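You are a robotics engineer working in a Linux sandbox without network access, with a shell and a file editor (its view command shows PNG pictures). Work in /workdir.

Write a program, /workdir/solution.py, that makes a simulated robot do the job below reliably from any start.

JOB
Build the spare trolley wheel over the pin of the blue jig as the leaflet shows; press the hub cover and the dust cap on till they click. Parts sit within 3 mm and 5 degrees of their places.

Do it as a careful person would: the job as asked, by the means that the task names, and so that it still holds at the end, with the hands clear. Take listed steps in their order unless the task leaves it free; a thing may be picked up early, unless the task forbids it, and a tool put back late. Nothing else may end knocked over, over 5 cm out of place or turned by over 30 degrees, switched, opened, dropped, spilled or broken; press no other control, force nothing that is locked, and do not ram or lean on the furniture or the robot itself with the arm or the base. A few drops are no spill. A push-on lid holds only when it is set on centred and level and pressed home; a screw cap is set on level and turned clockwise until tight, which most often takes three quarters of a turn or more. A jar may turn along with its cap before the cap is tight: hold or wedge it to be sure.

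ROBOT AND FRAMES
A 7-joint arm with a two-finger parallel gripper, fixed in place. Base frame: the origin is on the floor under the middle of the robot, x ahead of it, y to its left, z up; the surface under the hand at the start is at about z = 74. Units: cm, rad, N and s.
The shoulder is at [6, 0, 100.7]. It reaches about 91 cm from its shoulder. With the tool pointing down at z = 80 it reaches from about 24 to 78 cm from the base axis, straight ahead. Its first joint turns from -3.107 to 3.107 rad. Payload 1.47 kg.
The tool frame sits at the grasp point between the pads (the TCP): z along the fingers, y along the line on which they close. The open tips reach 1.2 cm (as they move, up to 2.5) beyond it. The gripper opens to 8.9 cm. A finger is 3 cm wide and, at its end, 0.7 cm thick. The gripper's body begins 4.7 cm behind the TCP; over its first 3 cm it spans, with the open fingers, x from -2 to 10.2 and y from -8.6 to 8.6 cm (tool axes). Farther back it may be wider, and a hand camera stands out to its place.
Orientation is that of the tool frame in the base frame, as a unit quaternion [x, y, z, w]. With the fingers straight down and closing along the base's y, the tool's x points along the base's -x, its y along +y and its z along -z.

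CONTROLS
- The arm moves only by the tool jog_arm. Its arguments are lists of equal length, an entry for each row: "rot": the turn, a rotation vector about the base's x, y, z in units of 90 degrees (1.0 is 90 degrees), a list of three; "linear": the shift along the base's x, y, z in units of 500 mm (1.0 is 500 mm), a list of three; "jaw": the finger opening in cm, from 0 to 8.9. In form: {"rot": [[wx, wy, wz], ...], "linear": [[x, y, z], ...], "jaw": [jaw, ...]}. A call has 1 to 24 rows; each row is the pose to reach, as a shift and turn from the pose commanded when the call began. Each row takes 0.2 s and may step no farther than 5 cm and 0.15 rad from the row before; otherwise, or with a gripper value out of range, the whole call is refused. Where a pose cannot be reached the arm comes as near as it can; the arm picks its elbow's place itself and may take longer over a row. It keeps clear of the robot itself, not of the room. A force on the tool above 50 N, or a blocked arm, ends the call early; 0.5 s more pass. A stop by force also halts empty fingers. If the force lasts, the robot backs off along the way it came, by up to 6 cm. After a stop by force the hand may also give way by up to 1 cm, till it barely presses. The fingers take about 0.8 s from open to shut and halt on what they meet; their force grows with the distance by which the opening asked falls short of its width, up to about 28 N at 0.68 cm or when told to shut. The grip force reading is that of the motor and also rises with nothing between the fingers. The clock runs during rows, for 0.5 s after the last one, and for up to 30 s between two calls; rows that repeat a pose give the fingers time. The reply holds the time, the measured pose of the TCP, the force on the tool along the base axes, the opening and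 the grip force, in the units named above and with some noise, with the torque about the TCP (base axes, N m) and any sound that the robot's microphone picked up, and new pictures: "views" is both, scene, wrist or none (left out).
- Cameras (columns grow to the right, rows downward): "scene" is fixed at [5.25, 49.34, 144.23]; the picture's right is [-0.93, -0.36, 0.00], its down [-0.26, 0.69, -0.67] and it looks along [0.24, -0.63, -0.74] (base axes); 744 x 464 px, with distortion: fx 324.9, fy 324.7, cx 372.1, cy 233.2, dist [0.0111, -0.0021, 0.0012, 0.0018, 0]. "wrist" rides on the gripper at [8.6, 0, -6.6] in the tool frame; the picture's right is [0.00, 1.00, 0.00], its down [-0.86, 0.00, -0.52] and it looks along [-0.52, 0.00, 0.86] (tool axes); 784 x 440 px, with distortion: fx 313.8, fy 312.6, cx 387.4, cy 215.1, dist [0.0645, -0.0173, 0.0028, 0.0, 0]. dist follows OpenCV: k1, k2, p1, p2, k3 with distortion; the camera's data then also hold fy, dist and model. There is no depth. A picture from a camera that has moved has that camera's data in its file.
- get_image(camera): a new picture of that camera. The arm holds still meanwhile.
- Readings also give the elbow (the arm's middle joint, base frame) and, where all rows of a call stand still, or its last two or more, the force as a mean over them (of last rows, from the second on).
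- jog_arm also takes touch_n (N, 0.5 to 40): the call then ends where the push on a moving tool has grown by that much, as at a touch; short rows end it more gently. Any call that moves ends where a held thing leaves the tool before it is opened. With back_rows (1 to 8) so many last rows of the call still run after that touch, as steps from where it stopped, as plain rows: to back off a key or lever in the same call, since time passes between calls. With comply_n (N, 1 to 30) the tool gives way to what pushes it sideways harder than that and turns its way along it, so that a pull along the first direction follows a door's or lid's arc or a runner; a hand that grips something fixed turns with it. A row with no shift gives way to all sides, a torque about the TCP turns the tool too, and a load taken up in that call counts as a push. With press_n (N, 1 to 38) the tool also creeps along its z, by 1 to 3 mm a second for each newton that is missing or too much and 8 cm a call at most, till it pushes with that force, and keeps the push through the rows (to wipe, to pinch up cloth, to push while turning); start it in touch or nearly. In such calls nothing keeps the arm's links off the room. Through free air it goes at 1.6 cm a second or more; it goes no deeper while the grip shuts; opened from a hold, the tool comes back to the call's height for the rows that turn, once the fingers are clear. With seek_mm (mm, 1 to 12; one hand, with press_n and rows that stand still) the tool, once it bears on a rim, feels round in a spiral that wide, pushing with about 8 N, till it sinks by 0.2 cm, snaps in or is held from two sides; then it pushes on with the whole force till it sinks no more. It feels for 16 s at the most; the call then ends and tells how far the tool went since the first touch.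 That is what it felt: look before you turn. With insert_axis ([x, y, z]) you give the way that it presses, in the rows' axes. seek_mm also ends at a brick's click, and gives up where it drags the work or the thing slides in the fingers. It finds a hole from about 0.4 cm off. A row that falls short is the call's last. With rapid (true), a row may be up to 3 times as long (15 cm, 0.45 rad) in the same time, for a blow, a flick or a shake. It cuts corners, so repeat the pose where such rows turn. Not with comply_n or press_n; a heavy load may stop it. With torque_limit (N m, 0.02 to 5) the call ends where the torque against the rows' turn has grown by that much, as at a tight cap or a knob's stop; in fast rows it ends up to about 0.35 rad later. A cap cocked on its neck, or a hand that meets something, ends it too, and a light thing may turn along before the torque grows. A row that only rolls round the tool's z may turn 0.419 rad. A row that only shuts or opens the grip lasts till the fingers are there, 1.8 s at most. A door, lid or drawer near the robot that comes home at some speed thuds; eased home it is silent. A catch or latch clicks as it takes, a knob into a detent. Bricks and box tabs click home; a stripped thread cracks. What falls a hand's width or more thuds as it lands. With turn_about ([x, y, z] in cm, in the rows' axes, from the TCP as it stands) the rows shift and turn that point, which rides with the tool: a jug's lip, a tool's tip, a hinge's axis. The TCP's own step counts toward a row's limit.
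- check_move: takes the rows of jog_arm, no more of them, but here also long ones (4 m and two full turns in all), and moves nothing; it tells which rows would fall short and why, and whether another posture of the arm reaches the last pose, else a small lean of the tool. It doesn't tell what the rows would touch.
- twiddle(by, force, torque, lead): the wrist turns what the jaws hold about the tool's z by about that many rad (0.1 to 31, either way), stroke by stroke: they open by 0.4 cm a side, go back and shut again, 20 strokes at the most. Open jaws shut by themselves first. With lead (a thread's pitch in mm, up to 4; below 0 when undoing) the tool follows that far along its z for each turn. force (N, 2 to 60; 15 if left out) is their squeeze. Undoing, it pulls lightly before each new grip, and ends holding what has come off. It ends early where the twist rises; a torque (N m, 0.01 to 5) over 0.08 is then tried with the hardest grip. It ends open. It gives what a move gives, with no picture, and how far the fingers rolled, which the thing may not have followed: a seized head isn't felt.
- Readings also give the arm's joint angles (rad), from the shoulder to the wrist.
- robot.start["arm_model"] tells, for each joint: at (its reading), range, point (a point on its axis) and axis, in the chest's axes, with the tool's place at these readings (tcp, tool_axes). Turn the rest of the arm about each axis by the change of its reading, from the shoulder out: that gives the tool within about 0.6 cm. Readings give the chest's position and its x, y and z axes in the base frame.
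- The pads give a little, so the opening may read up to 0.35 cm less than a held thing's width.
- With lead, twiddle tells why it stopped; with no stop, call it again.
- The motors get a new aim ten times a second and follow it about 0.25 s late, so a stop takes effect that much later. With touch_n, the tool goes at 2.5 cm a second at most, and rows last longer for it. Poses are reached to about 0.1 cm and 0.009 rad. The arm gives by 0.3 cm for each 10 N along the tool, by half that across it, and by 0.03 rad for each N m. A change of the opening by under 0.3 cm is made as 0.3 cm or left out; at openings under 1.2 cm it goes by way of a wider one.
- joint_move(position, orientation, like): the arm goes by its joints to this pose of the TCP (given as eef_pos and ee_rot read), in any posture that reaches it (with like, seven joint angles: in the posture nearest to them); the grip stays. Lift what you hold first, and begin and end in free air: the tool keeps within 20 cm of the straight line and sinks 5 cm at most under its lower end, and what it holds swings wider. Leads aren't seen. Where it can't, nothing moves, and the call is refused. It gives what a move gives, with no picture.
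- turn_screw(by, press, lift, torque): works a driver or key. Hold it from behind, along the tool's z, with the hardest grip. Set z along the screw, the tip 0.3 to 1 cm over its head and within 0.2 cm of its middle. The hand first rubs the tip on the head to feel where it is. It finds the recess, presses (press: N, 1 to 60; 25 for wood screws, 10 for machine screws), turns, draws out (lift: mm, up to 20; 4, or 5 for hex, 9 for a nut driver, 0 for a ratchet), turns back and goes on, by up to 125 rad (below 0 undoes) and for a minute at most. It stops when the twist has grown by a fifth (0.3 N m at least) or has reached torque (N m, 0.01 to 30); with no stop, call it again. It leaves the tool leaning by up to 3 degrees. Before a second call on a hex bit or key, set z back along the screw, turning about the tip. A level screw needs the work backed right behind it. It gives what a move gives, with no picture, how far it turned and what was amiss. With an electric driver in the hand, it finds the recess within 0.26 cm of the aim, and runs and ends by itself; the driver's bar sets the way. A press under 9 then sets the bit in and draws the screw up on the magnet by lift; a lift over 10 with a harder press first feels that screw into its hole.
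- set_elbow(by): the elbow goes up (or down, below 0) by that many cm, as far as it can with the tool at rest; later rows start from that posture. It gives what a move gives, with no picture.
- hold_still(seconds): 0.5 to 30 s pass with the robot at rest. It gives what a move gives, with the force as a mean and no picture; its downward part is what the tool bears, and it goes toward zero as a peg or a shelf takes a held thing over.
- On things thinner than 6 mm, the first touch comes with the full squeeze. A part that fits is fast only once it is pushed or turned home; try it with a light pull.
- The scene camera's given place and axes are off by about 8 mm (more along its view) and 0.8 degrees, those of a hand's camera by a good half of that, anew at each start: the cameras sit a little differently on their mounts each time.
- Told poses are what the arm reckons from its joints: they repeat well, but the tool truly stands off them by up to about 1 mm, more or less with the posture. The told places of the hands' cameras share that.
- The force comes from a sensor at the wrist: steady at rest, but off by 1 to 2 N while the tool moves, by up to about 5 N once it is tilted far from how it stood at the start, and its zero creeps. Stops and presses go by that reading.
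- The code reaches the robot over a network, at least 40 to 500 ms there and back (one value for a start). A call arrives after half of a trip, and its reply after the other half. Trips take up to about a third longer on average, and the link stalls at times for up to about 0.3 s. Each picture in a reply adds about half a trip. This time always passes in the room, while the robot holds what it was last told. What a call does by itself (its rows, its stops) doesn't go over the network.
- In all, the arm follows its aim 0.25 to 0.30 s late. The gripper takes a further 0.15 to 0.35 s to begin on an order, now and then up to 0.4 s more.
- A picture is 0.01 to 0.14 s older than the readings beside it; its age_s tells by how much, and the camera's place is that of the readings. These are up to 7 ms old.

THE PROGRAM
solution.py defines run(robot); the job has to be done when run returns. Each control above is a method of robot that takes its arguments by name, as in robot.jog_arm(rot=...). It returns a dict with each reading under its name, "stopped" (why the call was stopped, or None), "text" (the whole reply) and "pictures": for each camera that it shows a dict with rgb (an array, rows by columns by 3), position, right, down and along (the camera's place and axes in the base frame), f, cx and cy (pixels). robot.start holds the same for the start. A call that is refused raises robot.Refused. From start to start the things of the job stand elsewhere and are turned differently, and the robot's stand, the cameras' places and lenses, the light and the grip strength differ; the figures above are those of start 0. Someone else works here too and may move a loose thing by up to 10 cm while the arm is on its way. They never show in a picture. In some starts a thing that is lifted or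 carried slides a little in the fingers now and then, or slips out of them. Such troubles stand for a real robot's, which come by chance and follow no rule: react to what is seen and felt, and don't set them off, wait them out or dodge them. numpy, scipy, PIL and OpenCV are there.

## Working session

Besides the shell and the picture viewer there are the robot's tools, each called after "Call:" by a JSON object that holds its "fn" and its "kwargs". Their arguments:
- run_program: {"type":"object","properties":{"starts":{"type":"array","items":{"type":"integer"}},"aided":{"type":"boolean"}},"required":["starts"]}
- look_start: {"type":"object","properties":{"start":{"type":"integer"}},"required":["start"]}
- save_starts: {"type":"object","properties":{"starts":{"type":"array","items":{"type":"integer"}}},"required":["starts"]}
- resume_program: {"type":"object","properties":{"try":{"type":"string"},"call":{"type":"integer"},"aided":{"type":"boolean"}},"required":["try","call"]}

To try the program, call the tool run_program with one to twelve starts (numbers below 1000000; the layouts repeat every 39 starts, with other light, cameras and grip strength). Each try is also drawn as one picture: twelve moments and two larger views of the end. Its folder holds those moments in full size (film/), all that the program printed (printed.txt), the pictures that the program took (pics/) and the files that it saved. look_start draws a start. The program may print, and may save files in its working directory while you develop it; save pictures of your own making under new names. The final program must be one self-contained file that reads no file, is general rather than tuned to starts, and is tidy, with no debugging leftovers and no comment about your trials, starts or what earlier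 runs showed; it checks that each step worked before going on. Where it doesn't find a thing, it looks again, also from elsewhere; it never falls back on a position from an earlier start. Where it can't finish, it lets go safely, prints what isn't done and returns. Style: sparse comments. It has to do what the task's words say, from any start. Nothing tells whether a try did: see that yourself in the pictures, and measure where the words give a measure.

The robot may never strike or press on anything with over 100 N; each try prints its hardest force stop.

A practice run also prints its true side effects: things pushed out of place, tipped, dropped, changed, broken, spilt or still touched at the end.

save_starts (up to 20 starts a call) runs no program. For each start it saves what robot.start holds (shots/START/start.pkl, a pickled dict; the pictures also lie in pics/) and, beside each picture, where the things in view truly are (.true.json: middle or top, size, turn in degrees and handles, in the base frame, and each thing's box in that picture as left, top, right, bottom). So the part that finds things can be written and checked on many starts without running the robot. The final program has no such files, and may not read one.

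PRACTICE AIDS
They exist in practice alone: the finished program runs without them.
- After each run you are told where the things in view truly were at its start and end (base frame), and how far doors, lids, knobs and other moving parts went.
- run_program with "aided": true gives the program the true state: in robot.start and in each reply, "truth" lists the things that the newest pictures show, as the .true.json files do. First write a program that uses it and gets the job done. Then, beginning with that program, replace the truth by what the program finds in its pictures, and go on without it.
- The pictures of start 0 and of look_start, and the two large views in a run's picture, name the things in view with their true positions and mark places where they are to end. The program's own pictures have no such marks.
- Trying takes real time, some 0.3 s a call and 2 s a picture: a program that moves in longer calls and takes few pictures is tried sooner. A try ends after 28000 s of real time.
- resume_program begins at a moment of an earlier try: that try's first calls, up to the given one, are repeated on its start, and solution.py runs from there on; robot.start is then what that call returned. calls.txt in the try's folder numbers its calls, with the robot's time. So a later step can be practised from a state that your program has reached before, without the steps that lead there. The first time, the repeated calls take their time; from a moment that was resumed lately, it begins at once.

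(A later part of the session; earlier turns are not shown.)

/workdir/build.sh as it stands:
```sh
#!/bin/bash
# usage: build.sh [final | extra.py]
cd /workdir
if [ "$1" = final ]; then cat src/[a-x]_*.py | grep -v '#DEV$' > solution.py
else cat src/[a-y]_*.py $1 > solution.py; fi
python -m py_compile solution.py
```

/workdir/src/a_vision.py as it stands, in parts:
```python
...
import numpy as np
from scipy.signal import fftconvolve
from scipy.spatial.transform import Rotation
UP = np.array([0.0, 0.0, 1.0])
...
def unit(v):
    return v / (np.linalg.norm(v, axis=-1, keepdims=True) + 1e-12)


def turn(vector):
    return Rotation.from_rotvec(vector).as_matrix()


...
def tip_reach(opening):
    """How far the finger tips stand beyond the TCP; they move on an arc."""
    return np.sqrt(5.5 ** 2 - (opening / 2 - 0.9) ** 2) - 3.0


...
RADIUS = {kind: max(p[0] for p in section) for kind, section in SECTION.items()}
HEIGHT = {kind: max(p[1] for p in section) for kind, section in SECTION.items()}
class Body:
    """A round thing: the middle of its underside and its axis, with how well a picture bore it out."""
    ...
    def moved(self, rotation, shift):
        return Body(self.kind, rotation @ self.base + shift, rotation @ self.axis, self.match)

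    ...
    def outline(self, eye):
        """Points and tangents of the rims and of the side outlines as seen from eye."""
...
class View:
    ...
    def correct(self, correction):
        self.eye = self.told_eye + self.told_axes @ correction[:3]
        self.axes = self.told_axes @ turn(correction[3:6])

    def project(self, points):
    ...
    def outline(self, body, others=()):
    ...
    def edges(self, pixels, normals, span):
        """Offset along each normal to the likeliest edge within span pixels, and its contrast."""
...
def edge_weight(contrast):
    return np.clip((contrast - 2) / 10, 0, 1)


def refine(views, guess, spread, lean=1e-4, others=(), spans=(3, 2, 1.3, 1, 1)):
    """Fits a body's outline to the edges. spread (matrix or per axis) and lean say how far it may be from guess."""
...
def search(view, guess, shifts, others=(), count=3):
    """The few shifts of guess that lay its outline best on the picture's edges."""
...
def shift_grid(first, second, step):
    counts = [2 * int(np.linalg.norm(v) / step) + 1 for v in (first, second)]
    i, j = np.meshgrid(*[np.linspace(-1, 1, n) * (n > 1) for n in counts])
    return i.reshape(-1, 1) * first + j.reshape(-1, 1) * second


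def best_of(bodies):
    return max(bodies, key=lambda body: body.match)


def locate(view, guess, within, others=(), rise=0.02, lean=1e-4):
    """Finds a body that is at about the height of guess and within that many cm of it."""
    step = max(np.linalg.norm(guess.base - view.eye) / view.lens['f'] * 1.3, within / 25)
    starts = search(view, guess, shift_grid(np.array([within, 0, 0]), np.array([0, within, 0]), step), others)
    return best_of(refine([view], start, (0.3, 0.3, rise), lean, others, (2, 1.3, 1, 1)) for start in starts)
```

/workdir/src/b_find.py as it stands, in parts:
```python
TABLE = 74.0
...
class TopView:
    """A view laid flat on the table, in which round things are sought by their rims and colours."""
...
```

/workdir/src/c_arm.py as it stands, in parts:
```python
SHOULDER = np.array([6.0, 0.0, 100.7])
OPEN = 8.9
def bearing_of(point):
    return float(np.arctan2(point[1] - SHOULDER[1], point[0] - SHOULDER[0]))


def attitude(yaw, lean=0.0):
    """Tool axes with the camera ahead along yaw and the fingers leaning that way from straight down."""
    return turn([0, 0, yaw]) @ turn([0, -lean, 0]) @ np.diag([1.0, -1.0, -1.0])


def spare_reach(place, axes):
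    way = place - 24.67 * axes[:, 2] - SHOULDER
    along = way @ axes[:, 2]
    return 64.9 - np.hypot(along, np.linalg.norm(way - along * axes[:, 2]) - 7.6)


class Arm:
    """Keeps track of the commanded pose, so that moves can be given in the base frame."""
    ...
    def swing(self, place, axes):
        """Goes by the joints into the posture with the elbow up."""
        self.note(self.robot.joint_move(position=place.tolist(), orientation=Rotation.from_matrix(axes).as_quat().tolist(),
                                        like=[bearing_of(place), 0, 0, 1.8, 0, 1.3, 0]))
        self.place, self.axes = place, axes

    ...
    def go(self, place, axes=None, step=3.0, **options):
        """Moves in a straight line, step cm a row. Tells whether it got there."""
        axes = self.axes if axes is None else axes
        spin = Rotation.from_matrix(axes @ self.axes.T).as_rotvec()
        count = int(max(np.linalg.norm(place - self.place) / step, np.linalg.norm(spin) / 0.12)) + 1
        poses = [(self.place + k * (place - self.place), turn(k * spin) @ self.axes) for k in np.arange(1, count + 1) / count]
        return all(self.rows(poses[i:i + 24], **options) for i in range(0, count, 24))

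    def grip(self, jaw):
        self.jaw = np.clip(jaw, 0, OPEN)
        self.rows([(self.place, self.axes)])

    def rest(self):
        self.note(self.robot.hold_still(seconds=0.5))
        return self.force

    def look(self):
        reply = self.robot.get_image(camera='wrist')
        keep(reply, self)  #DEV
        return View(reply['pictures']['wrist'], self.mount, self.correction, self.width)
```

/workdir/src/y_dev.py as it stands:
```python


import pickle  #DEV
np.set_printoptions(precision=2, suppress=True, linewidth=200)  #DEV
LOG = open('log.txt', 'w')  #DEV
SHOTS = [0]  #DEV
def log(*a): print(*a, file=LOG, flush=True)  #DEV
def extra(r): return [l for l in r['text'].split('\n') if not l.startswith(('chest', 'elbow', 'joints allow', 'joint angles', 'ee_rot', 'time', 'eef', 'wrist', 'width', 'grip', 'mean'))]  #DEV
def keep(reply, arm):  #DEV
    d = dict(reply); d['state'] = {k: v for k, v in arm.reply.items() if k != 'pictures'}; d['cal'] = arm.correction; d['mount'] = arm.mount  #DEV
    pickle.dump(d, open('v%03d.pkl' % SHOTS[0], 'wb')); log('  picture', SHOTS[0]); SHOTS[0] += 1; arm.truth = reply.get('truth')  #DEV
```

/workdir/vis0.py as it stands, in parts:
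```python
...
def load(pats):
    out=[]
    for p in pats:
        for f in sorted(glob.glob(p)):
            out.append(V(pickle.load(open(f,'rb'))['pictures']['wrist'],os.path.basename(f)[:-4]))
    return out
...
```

```bash
cd /workdir && cat >> src/b_find.py <<'E'


def calibrate(views, jig):
    """The hand camera's shift and turn on its mount, and the jig, from several views of the jig."""
    marks = []
    for view in views:
        start = locate(view, jig, 2.0, rise=0.5)
        body = refine([view], start, (0.3, 0.3, 0.5), 0.02)
        if body.match > 0.35:
            points, normals = view.outline(body)
            pixels = view.project(points)
            offset, contrast = view.edges(pixels, normals, 1.3)
            model = (points - body.base) @ turn(np.cross(UP, body.axis))
            marks.append((view, model, pixels + offset[:, None] * normals, normals, edge_weight(contrast)))

    def misses(state):
        found = [state[:3] / 0.5, state[3:6] / 0.01]
        for view, model, pixels, normals, weight in marks:
            view.correct(state[:6])
            found.append(weight * ((view.project(model + [*state[6:], TABLE]) - pixels) * normals).sum(1))
        return np.concatenate(found)

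    state = least_squares(misses, [*np.zeros(6), *jig.base[:2]], loss='soft_l1', x_scale='jac').x
    for view in views:
        view.correct(state[:6])
    return state[:6], Body('jig', [*state[6:], TABLE], match=len(marks) / len(views))
E
sed -i 's/^from scipy.signal/from scipy.optimize import least_squares\nfrom scipy.signal/' src/a_vision.py
cat > src/d_job.py <<'E'


PLATE = TABLE + 1.2
PIN_TIP = TABLE + HEIGHT['jig']
# Width between the pads, height of the fingers' lowest corner, rise of their end allowed at the part, shift sideways.
GRIP = {'sleeve': (1.2, 2.6, 0.9, 0), 'bearing': (3.2, 0.35, 0.1, 0), 'spacer': (1.8, 0.6, 0.6, 0), 'dish': (4.0, 1.2, 0.6, 0),
        'tyre': (1.75, 1.35, 0.1, 5.4), 'cover': (4.4, 1.72, 0.1, 0), 'cap': (5.07, 0.25, 0.3, 0)}
# The leaflet's order: part, its seat above the jig's plate, and how low the hand brings it.
STEPS = [('sleeve', 0, 0), ('bearing', 0, 0), ('spacer', 1.0, 1.0), ('dish', 0, 0), ('tyre', 0.7, 0.7),
         ('cover', 2.0, 2.0), ('bearing', 3.56, 4.3), ('cap', 3.56, 3.56)]


class Stuck(Exception):
    pass


def flat_distance(a, b):
    return float(np.linalg.norm((a - b)[:2]))


def clearance(place, axes, opening, points):
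    """Least distance from the hand to these points."""
    q, half, tip = (points - place) @ axes, opening / 2, tip_reach(opening)
    q[:, 1] = abs(q[:, 1])
    boxes = [((-1.5, half, -5), (1.5, half + 0.7, tip)), ((-1.5, half, -5), (1.5, half + 1.3, tip - 1.9)),
             ((-1.7, 0, -5), (1.7, half + 2.9, tip - 4.3)), ((-1.7, 0, -5), (1.7, half + 4.5, tip - 5.6)),
             ((-2, 0, -20), (10.2, 8.6, -4.7))]
    return min(np.linalg.norm(q - np.clip(q, low, high), axis=1).min() for low, high in boxes)


def grip_place(part, axes, side):
    width, low, rise, shift = GRIP[part.kind]
    slope = abs(axes[2, 0])
    inset = min(1.5, rise / (slope + 1e-6))
    return part.base + UP * (low + inset * slope) - axes @ [inset - 1.5, side * shift, tip_reach(width)]


class Job:
    def __init__(self, robot):
        self.arm = Arm(robot)
        self.stack, self.loose = [], []

    def overview(self, bearing, distance=57):
        place = np.array([SHOULDER[0] + distance * np.cos(bearing), distance * np.sin(bearing), TABLE + 31])
        if self.arm.axes[:, 0] @ unit((self.arm.place - SHOULDER) * [1, 1, 0]) < -0.7:
            self.arm.swing(place, attitude(bearing, 0.5))
        else:
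            self.travel(place, attitude(bearing, 0.5))
        return self.arm.look()

    def travel(self, place, axes, above=PIN_TIP + 6):
        """Up, across and down."""
        arm = self.arm
        level = max(above, min(arm.place[2], place[2]))
        way = [(np.r_[arm.place[:2], max(level, arm.place[2])], arm.axes), (np.r_[place[:2], max(level, place[2])], axes), (place, axes)]
        return all(arm.go(p, a) for p, a in way if np.linalg.norm(p - arm.place) + np.linalg.norm(a - arm.axes) > 1e-3)

    def find_jig(self):
        arm = self.arm
        for bearing in (0.3, -0.25, 0.8, -0.8, 0.05, 1.3, -1.3):
            jig = TopView(self.overview(bearing)).spots('jig', TABLE, 1)[0]
            log('jig', show(jig))  #DEV
            if jig.match < 0.3:
                continue
            views = [self.overview(bearing_of(jig.base))]
            for spin, height in ((0, 24), (-1.3, 12), (0, 12), (1.3, 12)):
                arm.go(jig.base + UP * height, attitude(bearing_of(jig.base) + spin))
                views.append(arm.look())
            correction, jig = calibrate(views, jig)
            log('cal', correction * [1, 1, 1, 100, 100, 100], show(jig), [show(refine([v], jig, (.1, .1, .1))) for v in views])  #DEV
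            if jig.match > 0.7:
                arm.correction, self.stack = correction, [jig]
                return
        raise Stuck('the blue jig was not found')

    def survey(self, kinds, looks):
        """Lists where loose parts of these kinds seem to lie."""
        found = []
        for spin, distance in looks:
            top = TopView(self.overview(bearing_of(self.stack[0].base) + spin, distance))
            for kind in kinds:
                found += top.spots(kind, PLATE if kind == 'sleeve' else TABLE, 3)
        self.loose = [part for part in self.loose if part.kind not in kinds]
        for part in sorted(found, key=lambda part: -part.match):
            if part.match > 0.25 and all(flat_distance(part.base, other.base) > 3 for other in self.loose + self.stack):
                self.loose.append(part)
        log('loose', *[show(p) for p in self.loose], sep='\n   ')  #DEV

    def plan_grip(self, part):
        """The tool pose that is in reach, keeps clear of the other things and leans least."""
        others = [body for body in self.stack + self.loose if body.match > 0.4 and flat_distance(body.base, part.base) > 2]
        points = np.vstack([body.outline(part.base + UP * 9)[0] for body in others + self.stack[:1]])
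        distance, width = flat_distance(part.base, SHOULDER), GRIP[part.kind][0]
        options = []
        for spin in np.arange(-8, 9) * 0.2:
            for lean in np.arange(0, 0.81, 0.05):
                axes = attitude(bearing_of(part.base) + spin, lean)
                for side in (1, -1) if GRIP[part.kind][3] else (1,):
                    place = grip_place(part, axes, side)
                    cost = lean + 0.1 * abs(spin) + 2 * max(0, (distance - 66) / 30 - lean)
                    cost += max(0, 1.5 - spare_reach(place, axes))
                    cost += max(0, 1.2 - clearance(place, axes, width + 1.6, points))
                    options.append((cost, axes, side))
        return min(options, key=lambda option: option[0])[1:]

    def close_look(self, guess):
        """Looks for the part from just above where it was seen."""
        axes, side = self.plan_grip(guess)
        self.arm.jaw = OPEN
        self.travel(grip_place(guess, axes, side) + UP * 10, axes)
        view = self.arm.look()
        spots = TopView(view).spots(guess.kind, guess.base[2], 3)
        found = [locate(view, spot, 0.4, self.stack) for spot in spots
                 if spot.match > 0.2 and flat_distance(spot.base, self.stack[0].base) > 3]
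        log('close', [show(s) for s in spots], [show(s) for s in found])  #DEV
        found = [part for part in found if part.match > 0.45]
        return min(found, key=lambda part: flat_distance(part.base, guess.base)) if found else None

    def seek(self, kind):
        for looks in ((), ((-0.3, 57), (0.3, 57)), ((0, 45), (-0.55, 52), (0.55, 52))):
            if looks:
                self.survey([kind], looks)
            for guess in sorted((part for part in self.loose if part.kind == kind), key=lambda part: -part.match):
                self.loose.remove(guess)
                part = self.close_look(guess)
                if part:
                    return part
        raise Stuck(f'the {kind} was not found')

    def pick(self, part):
        """Grips the part and lifts it. Returns it in the tool's frame, or None."""
        arm, width = self.arm, GRIP[part.kind][0]
        axes, side = self.plan_grip(part)
        hover = UP * (HEIGHT[part.kind] - GRIP[part.kind][1] + 1.5)
        arm.jaw = width + 1.6
        self.travel(grip_place(part, axes, side) + hover, axes)
        seen = locate(arm.look(), part, 0.5, self.stack)
        log('hover', show(part), show(seen), 'lean', np.arcsin(axes[2, 0]), truth(arm, part.kind))  #DEV
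        if seen.match < 0.35:
            return None
        place = grip_place(seen, axes, side)
        if not (arm.go(place + hover) and arm.go(place, step=0.4, touch_n=6)):
            return None
        arm.grip(0)
        if abs(arm.width - width) > 0.4:
            return None
        held = seen.moved(arm.told[1].T, -arm.told[1].T @ arm.told[0])
        held.base[1] = side * GRIP[part.kind][3]
        arm.go(arm.place + UP * 2, step=0.7)
        return held if self.holds(held) else None

    def holds(self, held):
        return abs(self.arm.width - GRIP[held.kind][0]) < 0.5

    def pose_for(self, held, point, spin=0.0):
        """The tool pose that stands the held part upright on point."""
        axes = attitude(bearing_of(self.stack[0].base) + spin, np.arctan2(-held.axis[0], -held.axis[2]) * -1)
        axes = turn(np.cross(axes @ held.axis, UP)) @ axes
        return point - axes @ held.base, axes

    def sight(self, held):
        """Holds the part beside the pin and measures both in one picture."""
        arm, pin = self.arm, self.stack[0].base
        back = unit((pin - SHOULDER) * [1, 1, 0]) * (min(RADIUS[held.kind], 4) + 1)
        place, axes = self.pose_for(held, np.r_[pin[:2], PIN_TIP + 1.2] - back)
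        self.travel(place, axes, place[2])
        if not self.holds(held):
            return None, pin
        view = arm.look()
        guess = held.moved(view.tool_axes, view.tool)
        ahead = np.cross(view.tool_axes[:, 1], -UP)
        spread = np.array([0.2 * ahead, 0.05 * view.tool_axes[:, 1], 0.1 * UP])
        starts = [guess] + search(view, guess, shift_grid(ahead * 0.8, UP * 0.8, 0.05))
        seen = best_of(refine([view], start, spread, 0.05, (), (2, 1.3, 1, 1)) for start in starts)
        mates = [refine([view], body, (0.1, 0.1, 0.01), 1e-4, [seen] + [b for b in self.stack if b is not body]) for body in self.stack]
        log('sight', show(guess), '|', show(seen), truth(arm, held.kind), *[show(m) for m in mates], sep='\n      ')  #DEV
        mate = best_of(mates[-2:])
        return seen.moved(view.tool_axes.T, -view.tool_axes.T @ view.tool), mate.base if mate.match > 0.35 else pin

    def level_of(self, held):
        return (self.arm.told[0] + self.arm.told[1] @ held.base)[2] - PLATE

    def insert(self, held, depth):
        arm = self.arm
        held, pin = self.sight(held)
        if held is None:
            return False
        at = lambda level, spin: self.pose_for(held, np.r_[pin[:2], PLATE + level], spin)
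        level = PIN_TIP - PLATE + 0.4
        arm.go(*at(level + 0.8, 0))
        for spin in np.radians([0, 5, 10, 15, -5, -10, -15]):
            arm.go(*at(level, spin), step=0.5)
            arm.go(*at(depth - 0.1, spin), step=0.08, touch_n=2.5)
            if not self.holds(held):
                return False
            level = self.level_of(held)
            log('peck', np.degrees(spin), 'level', round(level, 2), arm.rest())  #DEV
            if level < depth + 0.15:
                break
            level += 0.3
            arm.go(*at(level, spin), step=0.3)
        else:
            arm.go(*at(level - 0.3, spin), step=0.3)
        return True

    def let_go(self):
        arm = self.arm
        arm.grip(arm.width + 1.2)
        arm.go(np.r_[arm.place[:2], PIN_TIP + 5], step=1.5)

    def inspect(self, kind, seat):
        """The part as it sits on the pin."""
        arm, jig = self.arm, self.stack[0]
        arm.jaw = OPEN
        self.travel(jig.base + UP * 13, attitude(bearing_of(jig.base)), 0)
        view = arm.look()
        guess = Body(kind, np.r_[jig.base[:2], PLATE + seat])
        starts = [guess] + search(view, guess, np.arange(-0.3, 6 - seat, 0.06)[:, None] * UP, self.stack)
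        part = best_of(refine([view], start, (0.05, 0.05, 0.3), 0.05, self.stack) for start in starts)
        log('inspect', show(part), 'level', round(part.base[2] - PLATE, 2), truth(arm, kind))  #DEV
        return part

    def press(self, part):
        arm, jig = self.arm, self.stack[0]
        jaw, height = {'cover': (5.2, 1.58), 'cap': (2.2, 1.32), 'bearing': (1.8, 1.0)}[part.kind]
        arm.grip(jaw)
        place = np.r_[jig.base[:2], part.base[2] + height + tip_reach(jaw)]
        arm.go(place + UP * 1.0, attitude(bearing_of(jig.base)))
        zero = arm.rest()
        arm.go(place - UP * 1.5, step=0.2, touch_n=3)
        for _ in range(16):
            force = arm.rest() - zero
            if force[2] > 40:
                break
            arm.go(arm.place + [force[0] / 100, force[1] / 100, -0.2], step=0.1)
            if 'heard' in arm.reply['text']:
                break
        arm.go(place + UP * 2, step=0.7)

    def build(self):
        self.find_jig()
        self.survey(list(GRIP), ((0.25, 57), (-0.25, 57)))
        for kind, seat, depth in STEPS:
            for attempt in range(5):
                log('STEP', kind, attempt)  #DEV
                part = self.seek(kind)
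                held = self.pick(part)
                done = held and self.insert(held, depth)
                self.let_go()
                if done:
                    break
                self.loose.append(part)
            part = self.inspect(kind, seat)
            if kind in ('cover', 'cap') or (kind == 'bearing' and part.base[2] > PLATE + seat + 0.2):
                self.press(part)
                part = self.inspect(kind, seat)
            self.stack.append(part)


def run(robot):
    Job(robot).build()
E
cat >> src/y_dev.py <<'E'
def show(b): return f'{b.kind} {b.base} ax {np.degrees(b.axis[:2]).round(1)} m {b.match:.2f}'  #DEV
def truth(arm, kind): return ['TRUE', *[(t['centre'][:2], t['foot_top_z'][0], t['tilt'], t['yaw']) for t in arm.truth if t['name'].endswith(kind) or t['name'].startswith(kind)]] if arm.truth else ''  #DEV
E
python - <<'E'
exec(open('/workdir/t.py').read()); exec(open('/workdir/src/c_arm.py').read())
A=attitude(.3,.4); print(A, A.T@UP, np.arctan2((A.T@UP)[0],-(A.T@UP)[2]), np.cross(A[:,1],-UP), np.cross(UP,A[:,1]))
E
```

```text
[[ 0.88   0.296  0.372]
 [ 0.272 -0.955  0.115]
 [ 0.389  0.    -0.921]] [ 0.389  0.    -0.921] 0.39999999999999997 [ 0.955  0.296 -0.   ] [ 0.955  0.296 -0.   ]
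```

```bash
cd /workdir && sed -i 's/np.arctan2(-held.axis\[0\], -held.axis\[2\]) \* -1/np.arctan2(held.axis[0], -held.axis[2])/' src/d_job.py && ./build.sh
```

```text
(no output)
```

Call:
{"fn": "run_program", "kwargs": {"starts": [0], "aided": true}}

```text
start 0: the program crashed; ended at 27 s after 17 calls; force stops 0; side effects: none; picture: runs/012_start0/film.png
truly, at the start (base frame, cm): axle sleeve middle [76.4, 20.3, 77.7], turned -87.0 degrees; ball bearing middle [58.7, 31.6, 74.5], turned -143.0 degrees; spacer tube middle [42.4, 3.2, 75.3], turned 119.0 degrees; hub dish middle [74.7, 33.7, 75.5], turned -94.0 degrees; wheel tyre middle [45.8, 29.7, 75.2], turned 98.0 degrees; ball bearing middle [64.7, 29.1, 74.5], turned -161.0 degrees; hub cover middle [45.6, 12.8, 75.3], turned -167.0 degrees; dust cap middle [67.5, 10.7, 74.6], turned 67.0 degrees; ink carton middle [36.0, -10.6, 74.9], turned -86.0 degrees; cable carton middle [49.5, -10.8, 74.8], turned -93.0 degrees; flat brown box left side middle [42.8, -18.8, 74.1], turned to 0.0 degrees (shut 90.0, open 0.0); flat brown box left front ear middle [33.6, -18.8, 74.1], turned to -0.0 degrees (shut 90.0, open 0.0); flat brown box left back ear middle [52.0, -18.8, 74.1], turned to 0.0 degrees (shut 90.0, open 0.0); flat brown box middle [42.8, -31.0, 74.1], turned -90.0 degrees; flat brown box left lid wing middle [61.0, -19.9, 74.1], turned to 0.0 degrees (shut 90.0, open 0.0); flat brown box front wall middle [33.7, -31.0, 74.1], turned to -0.0 degrees (shut 90.0, open 0.0)
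truly, at the end (base frame, cm): axle sleeve middle [76.4, 20.3, 77.7], turned -87.0 degrees; ball bearing middle [58.7, 31.6, 74.5], turned -143.0 degrees; spacer tube middle [42.4, 3.2, 75.3], turned 119.0 degrees; hub dish middle [74.7, 33.7, 75.5], turned -94.0 degrees; wheel tyre middle [45.8, 29.7, 75.2], turned 98.0 degrees; ball bearing middle [64.7, 29.1, 74.5], turned -161.0 degrees; hub cover middle [45.6, 12.8, 75.3], turned -167.0 degrees; dust cap middle [67.5, 10.7, 74.6], turned 67.0 degrees; peg block middle [76.4, 20.3, 75.3], turned -87.0 degrees; cable carton middle [49.5, -10.8, 74.8], turned -93.0 degrees; wheel leaflet middle [91.4, 21.0, 87.3], turned -90.0 degrees; flat brown box left lid wing middle [61.0, -19.9, 74.1], turned to 0.0 degrees (shut 90.0, open 0.0); flat brown box left back ear middle [52.0, -18.8, 74.1], turned to 0.0 degrees (shut 90.0, open 0.0); ink carton middle [36.0, -10.6, 74.9], turned -86.0 degrees; flat brown box left side middle [42.8, -18.8, 74.1], turned to 0.0 degrees (shut 90.0, open 0.0)
truly, parts that move: flat brown box left side turns from 90 (shut) to 0 (open) degrees: 0 at the start, 0 to 0 on the way, 0 at the end; flat brown box left front ear turns from 90 (shut) to 0 (open) degrees: -0 at the start, -0 to -0 on the way, -0 at the end; flat brown box left back ear turns from 90 (shut) to 0 (open) degrees: 0 at the start, 0 to 0 on the way, 0 at the end; flat brown box left lid wing turns from 90 (shut) to 0 (open) degrees: 0 at the start, 0 to 0 on the way, 0 at the end; flat brown box front wall turns from 90 (shut) to 0 (open) degrees: -0 at the start, -0 to -0 on the way, -0 at the end
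Traceback (most recent call last):
  File "solution.py", line 709, in run
    Job(robot).build()
    ~~~~~~~~~~~~~~~~^^
  File "solution.py", line 690, in build
    self.survey(list(GRIP), ((0.25, 57), (-0.25, 57)))
    ~~~~~~~~~~~^^^^^^^^^^^^^^^^^^^^^^^^^^^^^^^^^^^^^^^
  File "solution.py", line 535, in survey
    log('loose', *[show(p) for p in self.loose], sep='\n   ')  #DEV
    ~~~^^^^^^^^^^^^^^^^^^^^^^^^^^^^^^^^^^^^^^^^^^^^^^^^^^^^^^
TypeError: log() got an unexpected keyword argument 'sep'
```

```bash
cd /workdir && sed -i 's/def log(\*a): print(\*a, file=LOG/def log(*a, **k): print(*a, **k, file=LOG/' src/y_dev.py && ./build.sh; cat runs/012_start0/log.txt; python -c "
import numpy as np; print(np.load('cal0.npy'))"
```

```text
    0.0 [ 40.91  -8.37 105.26] F [0. 0. 0.] w 8.88
    3.4 [ 60.49  16.87 105.  ] F [-0.1 -0.9  0.2] w 8.88
  picture 0
jig jig [60.94 21.66 74.  ] ax [0. 0.] m 0.45
    5.0 [ 59.01  20.9  105.02] F [-0.6 -0.3  0.1] w 8.88
  picture 1
    7.0 [60.86 21.65 98.09] F [ 0.2 -0.1  0.4] w 8.88
  picture 2
    10.3 [60.96 21.63 86.05] F [0.  0.3 0.3] w 8.88
  picture 3
    13.5 [60.92 21.73 86.04] F [ 0.1 -0.2  0. ] w 8.88
  picture 4
    16.8 [60.89 21.65 85.96] F [ 0.   0.1 -0.2] w 8.88
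  picture 5
cal [-0.07  0.52  0.3  -0.12  1.27  0.32] jig [60.6  21.02 74.  ] ax [0. 0.] m 1.00 ['jig [60.6  21.   74.04] ax [0. 0.] m 0.47', 'jig [60.63 21.03 74.03] ax [-0.  0.] m 0.71', 'jig [60.63 20.98 74.07] ax [-0.  0.] m 0.69', 'jig [60.63 21.03 74.06] ax [-0.  0.] m 0.73', 'jig [60.6  21.06 74.01] ax [-0. -0.] m 0.62']
    18.7 [60.92 21.65 87.01] F [-0.1  0.2 -0.1] w 8.88
    21.5 [ 52.41  32.99 105.01] F [ 0.2 -0.4 -0.2] w 8.88
  picture 6
    26.2 [ 62.55   6.64 104.96] F [-0.1 -0.1 -0.1] w 8.88
  picture 7
[ 0.00918552  0.45654328  0.45644589 -0.00390198  0.00860655  0.00421164]
```

Call:
{"fn": "run_program", "kwargs": {"starts": [0], "aided": true}}

```text
start 0: the program ran to its end; ended at 643 s after 466 calls; force stops 0; side effects: none; picture: runs/013_start0/film.png
truly, at the start (base frame, cm): axle sleeve middle [76.4, 20.3, 77.7], turned -87.0 degrees; ball bearing middle [58.7, 31.6, 74.5], turned -143.0 degrees; spacer tube middle [42.4, 3.2, 75.3], turned 119.0 degrees; hub dish middle [74.7, 33.7, 75.5], turned -94.0 degrees; wheel tyre middle [45.8, 29.7, 75.2], turned 98.0 degrees; ball bearing middle [64.7, 29.1, 74.5], turned -161.0 degrees; hub cover middle [45.6, 12.8, 75.3], turned -167.0 degrees; dust cap middle [67.5, 10.7, 74.6], turned 67.0 degrees; ink carton middle [36.0, -10.6, 74.9], turned -86.0 degrees; cable carton middle [49.5, -10.8, 74.8], turned -93.0 degrees; flat brown box left side middle [42.8, -18.8, 74.1], turned to 0.0 degrees (shut 90.0, open 0.0); flat brown box left front ear middle [33.6, -18.8, 74.1], turned to -0.0 degrees (shut 90.0, open 0.0); flat brown box left back ear middle [52.0, -18.8, 74.1], turned to 0.0 degrees (shut 90.0, open 0.0); flat brown box middle [42.8, -31.0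, 74.1], turned -90.0 degrees; flat brown box left lid wing middle [61.0, -19.9, 74.1], turned to 0.0 degrees (shut 90.0, open 0.0); flat brown box front wall middle [33.7, -31.0, 74.1], turned to -0.0 degrees (shut 90.0, open 0.0)
truly, at the end (base frame, cm): ball bearing middle [60.9, 21.2, 81.5], turned 56.0 degrees; spacer tube middle [51.7, 5.6, 74.9], turned -143.0 degrees; hub dish middle [60.7, 21.1, 78.6], turned 174.0 degrees; wheel tyre middle [60.8, 21.2, 79.1], turned -9.0 degrees; hub cover middle [60.8, 21.2, 80.5], turned 108.0 degrees; dust cap middle [60.8, 21.2, 81.7], turned 100.0 degrees; peg block middle [76.4, 20.3, 75.3], turned -87.0 degrees; wheel leaflet middle [91.4, 21.0, 87.3], turned -90.0 degrees; retaining ring middle [60.2, 53.0, 74.6], turned 90.0 degrees; thumb nut middle [67.2, 53.2, 74.8], turned 90.0 degrees; retaining ring middle [53.0, 53.3, 74.6], turned 90.0 degrees; cable carton middle [49.5, -10.8, 74.8], turned -93.0 degrees; thumb nut middle [74.0, 52.8, 74.8], turned 90.0 degrees; retaining ring middle [59.8, 60.3, 74.6], turned 90.0 degrees; retaining ring middle [67.0, 60.4, 74.6], turned 90.0 degrees; ink carton middle [36.0, -10.6, 74.9], turned -86.0 degrees
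truly, parts that move: flat brown box left side turns from 90 (shut) to 0 (open) degrees: 0 at the start, 0 to 0 on the way, 0 at the end; flat brown box left front ear turns from 90 (shut) to 0 (open) degrees: -0 at the start, -0 to -0 on the way, -0 at the end; flat brown box left back ear turns from 90 (shut) to 0 (open) degrees: 0 at the start, 0 to 0 on the way, 0 at the end; flat brown box left lid wing turns from 90 (shut) to 0 (open) degrees: 0 at the start, 0 to 0 on the way, 0 at the end; flat brown box front wall turns from 90 (shut) to 0 (open) degrees: -0 at the start, -0 to -0 on the way, -0 at the end; flat brown box lid flap turns from 90 (shut) to 0 (open) degrees: 0 at the start, 0 to 0 on the way, 0 at the end
```

```bash
cd /workdir && cat > lg.sh <<'E'
#!/bin/bash
# condensed log
grep -vE "^ +[0-9]+\.[0-9] \[.*w [0-9.]+$|^  picture|force on the tool changed" runs/$1/log.txt | sed 's/; the commanded pose.*//' | cut -c1-260
E
chmod +x lg.sh; ./lg.sh 013_start0
```

```text
jig jig [60.94 21.66 74.  ] ax [0. 0.] m 0.45
cal [-0.03  0.54  0.3  -0.12  1.14  0.07] jig [60.57 21.03 74.  ] ax [0. 0.] m 1.00 ['jig [60.58 21.   74.03] ax [0. 0.] m 0.49', 'jig [60.61 21.04 74.03] ax [-0.  0.] m 0.72', 'jig [60.61 20.99 74.09] ax [-0. -0.] m 0.70', 'jig [60.62 21.04 74.06] ax [-0. -0.
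loose
   cap [67.66 10.66 74.  ] ax [0. 0.] m 0.87
   dish [74.74 33.66 74.  ] ax [0. 0.] m 0.83
   tyre [45.82 29.7  74.  ] ax [0. 0.] m 0.79
   bearing [64.86 29.14 74.  ] ax [0. 0.] m 0.75
   bearing [58.78 31.7  74.  ] ax [0. 0.] m 0.71
   cover [46.04 12.52 74.  ] ax [0. 0.] m 0.64
   spacer [42.4   3.14 74.  ] ax [0. 0.] m 0.55
   sleeve [76.42 20.36 75.2 ] ax [0. 0.] m 0.48
   spacer [50.38 -9.32 74.  ] ax [0. 0.] m 0.30
STEP sleeve 0
close ['sleeve [76.42 20.32 75.2 ] ax [0. 0.] m 0.35', 'sleeve [70.54 13.04 75.2 ] ax [0. 0.] m 0.12', 'sleeve [79.22 19.2  75.2 ] ax [0. 0.] m 0.07'] ['sleeve [76.45 20.27 75.2 ] ax [0. 0.] m 0.79']
hover sleeve [76.45 20.27 75.2 ] ax [0. 0.] m 0.79 sleeve [76.44 20.25 75.2 ] ax [0. 0.] m 0.70 lean 0.25 ['TRUE', ([76.4, 20.3], 75.2, 0, -87.0)]
sight
      sleeve [59.04 20.43 82.25] ax [0.2 0.1] m 0.70
      |
      sleeve [59.01 20.43 81.38] ax [0.6 0. ] m 0.73
      ['TRUE', ([59.0, 20.4], 81.3, 0, -84.0)]
      jig [60.56 21.02 74.  ] ax [-0. -0.] m 0.61
peck 0.0 level 0.05 [-0.3  -0.18  0.02]
inspect sleeve [60.61 21.07 75.27] ax [-0.9 -0.3] m 0.69 level 0.07 ['TRUE', ([60.5, 21.1], 75.2, 0, -84.0)]
STEP bearing 0
close ['bearing [58.86 31.6  74.  ] ax [0. 0.] m 0.66', 'bearing [64.88 29.08 74.  ] ax [0. 0.] m 0.63', 'bearing [55.92 16.2  74.  ] ax [0. 0.] m 0.12'] ['bearing [58.82 31.65 74.  ] ax [-0. -0.] m 0.89', 'bearing [64.86 29.07 74.  ] ax [0. 0.] m 0.78']
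hover bearing [64.86 29.07 74.  ] ax [0. 0.] m 0.78 bearing [64.81 29.04 74.01] ax [0. 0.] m 0.80 lean 0.0 ['TRUE', ([58.7, 31.6], 74.0, 0, -143.0), ([64.7, 29.1], 74.0, 0, -161.0)]
sight
      bearing [58.11 20.11 82.27] ax [ 0.2 -0.1] m 0.80
      |
      bearing [58.1  20.08 82.3 ] ax [0.4 0.3] m 0.89
      ['TRUE', ([58.7, 31.6], 74.0, 0, -143.0), ([58.0, 20.1], 82.2, 0, -167.0)]
      jig [60.58 21.04 74.  ] ax [-0. -0.] m 0.57
      sleeve [60.6  21.08 75.26] ax [-0.9 -0.3] m 0.64
peck 0.0 level 4.99 [-0.25 -0.06 -0.57]
peck 5.0 level 5.03 [-0.13 -0.81  0.13]
peck 10.0 level 4.99 [ 0.04 -0.44  0.06]
peck 14.999999999999998 level 5.0 [ 0.13 -1.18  0.16]
peck -5.0 level 5.0 [ 0.19 -1.49  0.24]
peck -10.0 level 5.02 [ 0.39 -2.12  0.22]
peck -14.999999999999998 level 5.14 [ 0.06 -0.23  0.14]
inspect bearing [60.59 21.01 80.02] ax [4.3 4. ] m 0.83 level 4.82 ['TRUE', ([58.7, 31.6], 74.0, 0, -143.0), ([60.6, 21.0], 79.8, 6, 176.0)]
inspect bearing [60.59 21.02 78.85] ax [-0.9 -0.6] m 0.86 level 3.65 ['TRUE', ([58.7, 31.6], 74.0, 0, -143.0), ([60.5, 21.0], 78.8, 1, 176.0)]
STEP spacer 0
close ['spacer [42.46  3.18 74.  ] ax [0. 0.] m 0.57', 'spacer [ 47.08 -10.4   74.  ] ax [0. 0.] m 0.33', 'spacer [49.74 -9.   74.  ] ax [0. 0.] m 0.19'] ['spacer [42.46  3.24 74.  ] ax [0. 0.] m 0.58', 'spacer [ 47.35 -10.49  74.  ] ax [ 0. -0.] m 0.24']
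hover spacer [42.46  3.24 74.  ] ax [0. 0.] m 0.58 spacer [42.42  3.22 74.  ] ax [ 0. -0.] m 0.75 lean 0.0 ['TRUE', ([42.4, 3.2], 74.0, 0, 119.0)]
sight
      spacer [58.83 20.41 82.24] ax [-0.1 -0.2] m 0.75
      |
      spacer [58.85 20.39 82.28] ax [ 0. -0.] m 0.77
      ['TRUE', ([58.8, 20.4], 82.3, 0, 135.0)]
      jig [60.53 20.99 74.  ] ax [0. 0.] m 0.52
      sleeve [60.57 21.08 75.27] ax [-0.9 -0.3] m 0.44
      bearing [60.6  21.03 78.85] ax [-0.9 -0.6] m 0.72
peck 0.0 level 5.14 [0.24 0.26 0.  ]
peck 5.0 level 5.02 [-0.05  0.2   0.08]
peck 10.0 level 4.97 [-0.11  0.29 -0.19]
peck 14.999999999999998 level 4.97 [ 0.14  0.2  -0.03]
peck -5.0 level 4.99 [-0.01  0.04 -0.15]
peck -10.0 level 4.97 [ 0.   -0.17 -0.39]
peck -14.999999999999998 level 4.97 [0.   0.23 0.23]
inspect spacer [60.61 21.03 79.7 ] ax [-1.9 -0.2] m 0.65 level 4.5 ['TRUE', ([60.5, 21.0], 79.6, 1, 120.0)]
STEP dish 0
close ['dish [74.78 33.68 74.  ] ax [0. 0.] m 0.61', 'dish [77.58 33.54 74.  ] ax [0. 0.] m 0.08', 'dish [75.48 31.16 74.  ] ax [0. 0.] m 0.07'] ['dish [74.78 33.65 74.04] ax [0. 0.] m 0.79']
hover dish [74.78 33.65 74.04] ax [0. 0.] m 0.79 dish [74.76 33.65 74.07] ax [0. 0.] m 0.75 lean 0.35000000000000003 ['TRUE', ([74.7, 33.7], 74.0, 0, -94.0)]
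sight
      dish [55.88 19.25 82.14] ax [-0.  -0.1] m 0.75
      |
      dish [55.68 19.14 82.03] ax [2.2 0.8] m 0.80
      ['TRUE', ([55.7, 19.2], 81.6, 2, -102.0)]
      jig [60.6  21.04 74.  ] ax [-0. -0.] m 0.78
      sleeve [60.56 21.07 75.26] ax [-0.9 -0.3] m 0.52
      bearing [60.63 21.07 78.85] ax [-0.9 -0.6] m 0.93
      spacer [60.56 21.   79.7 ] ax [-1.9 -0.2] m 0.34
peck 0.0 level 3.51 [-0.22  0.2   0.02]
peck 5.0 level 3.49 [-0.07 -0.26  0.11]
peck 10.0 level 3.5 [0.26 0.46 0.41]
peck 14.999999999999998 level 3.49 [-0.09  0.2  -0.01]
peck -5.0 level 3.45 [0.07 0.1  0.38]
peck -10.0 level 3.44 [0.35 0.09 0.01]
peck -14.999999999999998 level 3.4 [ 0.27 -0.18  0.06]
inspect dish [60.71 21.09 78.59] ax [-0.6  0.2] m 0.78 level 3.39 ['TRUE', ([60.6, 21.1], 78.5, 1, -117.0)]
STEP tyre 0
close ['tyre [45.9  29.74 74.  ] ax [0. 0.] m 0.61', 'tyre [47.02 32.12 74.  ] ax [0. 0.] m 0.21', 'tyre [48.56 30.02 74.  ] ax [0. 0.] m 0.13'] ['tyre [45.89 29.79 74.06] ax [0. 0.] m 0.72', 'tyre [46.92 31.74 74.  ] ax [-0.  0.] m 0.09']
hover tyre [45.89 29.79 74.06] ax [0. 0.] m 0.72 tyre [45.88 29.76 74.1 ] ax [-0.  0.] m 0.64 lean 0.0 ['TRUE', ([45.8, 29.7], 74.0, 0, 98.0)]
sight
      tyre [55.88 19.25 82.2 ] ax [-0.   0.1] m 0.64
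      |
      tyre [55.82 19.26 82.16] ax [0.1 0.4] m 0.36
      ['TRUE', ([55.7, 19.4], 82.1, 0, 82.0)]
      jig [60.57 21.03 74.  ] ax [0. 0.] m 0.00
      sleeve [60.61 21.07 75.27] ax [-0.9 -0.3] m 0.00
      bearing [60.59 21.02 78.85] ax [-0.9 -0.6] m 0.00
      spacer [60.61 21.03 79.7 ] ax [-1.9 -0.2] m 0.00
      dish [60.7  21.12 78.59] ax [-0.6  0.2] m 0.75
peck 0.0 level 4.97 [ 0.42  0.06 -0.97]
peck 5.0 level 4.96 [-0.35 -0.26  0.12]
peck 10.0 level 4.93 [-0.48 -1.16  0.33]
peck 14.999999999999998 level 4.9 [ 0.22 -0.51 -0.46]
peck -5.0 level 4.91 [ 0.09  0.16 -1.05]
peck -10.0 level 4.91 [-0.16  0.12 -1.24]
peck -14.999999999999998 level 4.85 [-0.39 -0.06 -0.47]
inspect tyre [60.61 20.95 79.26] ax [-0.5  0. ] m 0.65 level 4.06 ['TRUE', ([60.5, 21.0], 79.1, 0, 67.0)]
STEP cover 0
close ['cover [45.72 12.74 74.  ] ax [0. 0.] m 0.68', 'cover [45.86  9.66 74.  ] ax [0. 0.] m 0.07', 'cover [48.38 15.12 74.  ] ax [0. 0.] m 0.07'] ['cover [45.71 12.73 74.02] ax [0. 0.] m 0.69']
hover cover [45.71 12.73 74.02] ax [0. 0.] m 0.69 cover [45.69 12.75 74.07] ax [0. 0.] m 0.64 lean 0.0 ['TRUE', ([45.6, 12.8], 74.0, 0, -167.0)]
sight
      cover [55.92 19.41 82.16] ax [ 0.1 -0.2] m 0.64
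      |
      cover [55.95 19.39 82.21] ax [ 0.  -0.1] m 0.61
      ['TRUE', ([55.8, 19.4], 82.1, 0, -167.0)]
      jig [60.58 21.02 74.  ] ax [ 0. -0.] m 0.67
      sleeve [60.69 21.08 75.26] ax [-0.9 -0.3] m 0.68
      bearing [60.59 21.02 78.85] ax [-0.9 -0.6] m 0.00
      spacer [60.6  21.08 79.7 ] ax [-1.9 -0.2] m 0.39
      dish [60.64 21.04 78.59] ax [-0.6  0.2] m 0.77
      tyre [60.62 20.98 79.27] ax [-0.5  0. ] m 0.75
peck 0.0 level 5.51 [-0.05  0.2   0.13]
peck 5.0 level 5.5 [ 0.48 -0.26  0.37]
peck 10.0 level 5.5 [ 0.08 -0.02  0.14]
peck 14.999999999999998 level 5.47 [ 0.4   0.18 -0.15]
peck -5.0 level 5.44 [ 0.21 -0.31  0.07]
peck -10.0 level 5.44 [ 0.14  0.15 -0.25]
peck -14.999999999999998 level 5.43 [-0.09 -0.04  0.09]
inspect cover [60.64 21.11 80.63] ax [-0.1 -0.1] m 0.65 level 5.43 ['TRUE', ([60.5, 21.1], 80.5, 0, 177.0)]
    465.8 [60.66 21.12 84.12] F [-1.3 -0.7 11.3] w 4.68 heard: snap
    466.9 [60.49 21.04 85.07] F [0.1 0.  0.2] w 5.24 stopped in row 4: the held thing left the tool
inspect cover [60.68 21.1  80.33] ax [-0.4  0.5] m 0.66 level 5.13 ['TRUE', ([60.6, 21.1], 80.2, 1, 177.0)]
STEP bearing 0
close ['bearing [58.78 31.74 74.  ] ax [0. 0.] m 0.62', 'bearing [63.68 26.14 74.  ] ax [0. 0.] m 0.09', 'bearing [80.06 18.86 74.  ] ax [0. 0.] m 0.08'] ['bearing [58.83 31.67 74.  ] ax [-0. -0.] m 0.76']
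hover bearing [58.83 31.67 74.  ] ax [-0. -0.] m 0.76 bearing [58.79 31.65 74.01] ax [0. 0.] m 0.67 lean 0.0 ['TRUE', ([58.7, 31.6], 74.0, 0, -143.0), ([60.6, 21.1], 78.2, 1, 173.0)]
sight
      bearing [58.23 20.1  82.52] ax [ 0.2 -0.2] m 0.67
      |
      bearing [57.59 19.85 82.22] ax [-1.4  0.3] m 0.25
      ['TRUE', ([58.1, 20.1], 81.9, 19, 154.0), ([60.5, 21.0], 77.9, 8, -175.0)]
      jig [60.56 21.01 74.  ] ax [-0. -0.] m 0.92
      sleeve [60.61 21.07 75.27] ax [-0.9 -0.3] m 0.00
      bearing [60.59 21.02 78.85] ax [-0.9 -0.6] m 0.00
      spacer [60.6  21.07 79.7 ] ax [-1.9 -0.2] m 0.15
      dish [60.71 21.09 78.59] ax [-0.6  0.2] m 0.00
      tyre [60.66 20.93 79.26] ax [-0.5  0. ] m 0.12
      cover [60.66 21.09 80.33] ax [-0.4  0.5] m 0.11
peck 0.0 level 6.93 [0.58 0.32 0.15]
peck 5.0 level 6.94 [ 0.11  0.09 -0.07]
peck 10.0 level 6.92 [0.46 0.2  0.17]
peck 14.999999999999998 level 6.99 [ 0.27 -0.13 -0.04]
peck -5.0 level 6.91 [ 0.3   0.28 -0.06]
peck -10.0 level 6.93 [ 0.05 -0.1   0.1 ]
peck -14.999999999999998 level 6.9 [-0.04  0.13 -0.03]
inspect bearing [60.57 21.03 78.76] ax [0. 0.] m 0.00 level 3.56 ['TRUE', ([61.0, 21.1], 81.7, 1, 141.0), ([60.5, 21.0], 77.8, 6, -175.0)]
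STEP cap 0
close ['cap [67.6  10.68 74.  ] ax [0. 0.] m 0.75', 'cap [76.42 20.34 74.  ] ax [0. 0.] m 0.17', 'cap [74.74 17.26 74.  ] ax [0. 0.] m 0.03'] ['cap [67.62 10.65 74.  ] ax [ 0. -0.] m 0.78']
hover cap [67.62 10.65 74.  ] ax [ 0. -0.] m 0.78 cap [67.62 10.6  74.01] ax [ 0. -0.] m 0.75 lean 0.0 ['TRUE', ([67.5, 10.7], 74.0, 0, 67.0)]
sight
      cap [57.21 19.82 82.22] ax [ 0.1 -0.3] m 0.75
      |
      cap [57.06 19.78 82.33] ax [-2.  -1.9] m 0.28
      ['TRUE', ([57.1, 19.8], 81.7, 13, 112.0)]
      jig [60.55 21.01 74.  ] ax [-0. -0.] m 0.75
      sleeve [60.64 21.05 75.26] ax [-0.9 -0.3] m 0.78
      bearing [60.59 21.02 78.85] ax [-0.9 -0.6] m 0.00
      spacer [60.61 21.03 79.7 ] ax [-1.9 -0.2] m 0.14
      dish [60.71 21.09 78.59] ax [-0.6  0.2] m 0.00
      tyre [60.68 20.94 79.26] ax [-0.5  0. ] m 0.07
      cover [60.69 21.09 80.33] ax [-0.4  0.5] m 0.16
      bearing [60.57 21.03 78.76] ax [0. 0.] m 0.00
peck 0.0 level 6.99 [0.81 0.03 0.02]
peck 5.0 level 7.12 [ 0.23 -0.09  0.5 ]
peck 10.0 level 7.0 [-0.01 -0.01  0.64]
peck 14.999999999999998 level 6.99 [0.18 0.14 0.26]
peck -5.0 level 7.0 [0.03 0.9  0.56]
peck -10.0 level 7.21 [-0.02  0.52 -0.04]
peck -14.999999999999998 level 7.05 [-0.23  1.33  0.17]
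inspect cap [60.57 21.03 78.76] ax [0. 0.] m 0.00 level 3.56 ['TRUE', ([60.7, 21.0], 81.7, 8, 100.0)]
inspect cap [60.57 21.03 78.76] ax [0. 0.] m 0.00 level 3.56 ['TRUE', ([60.8, 21.2], 81.0, 1, 100.0)]
```

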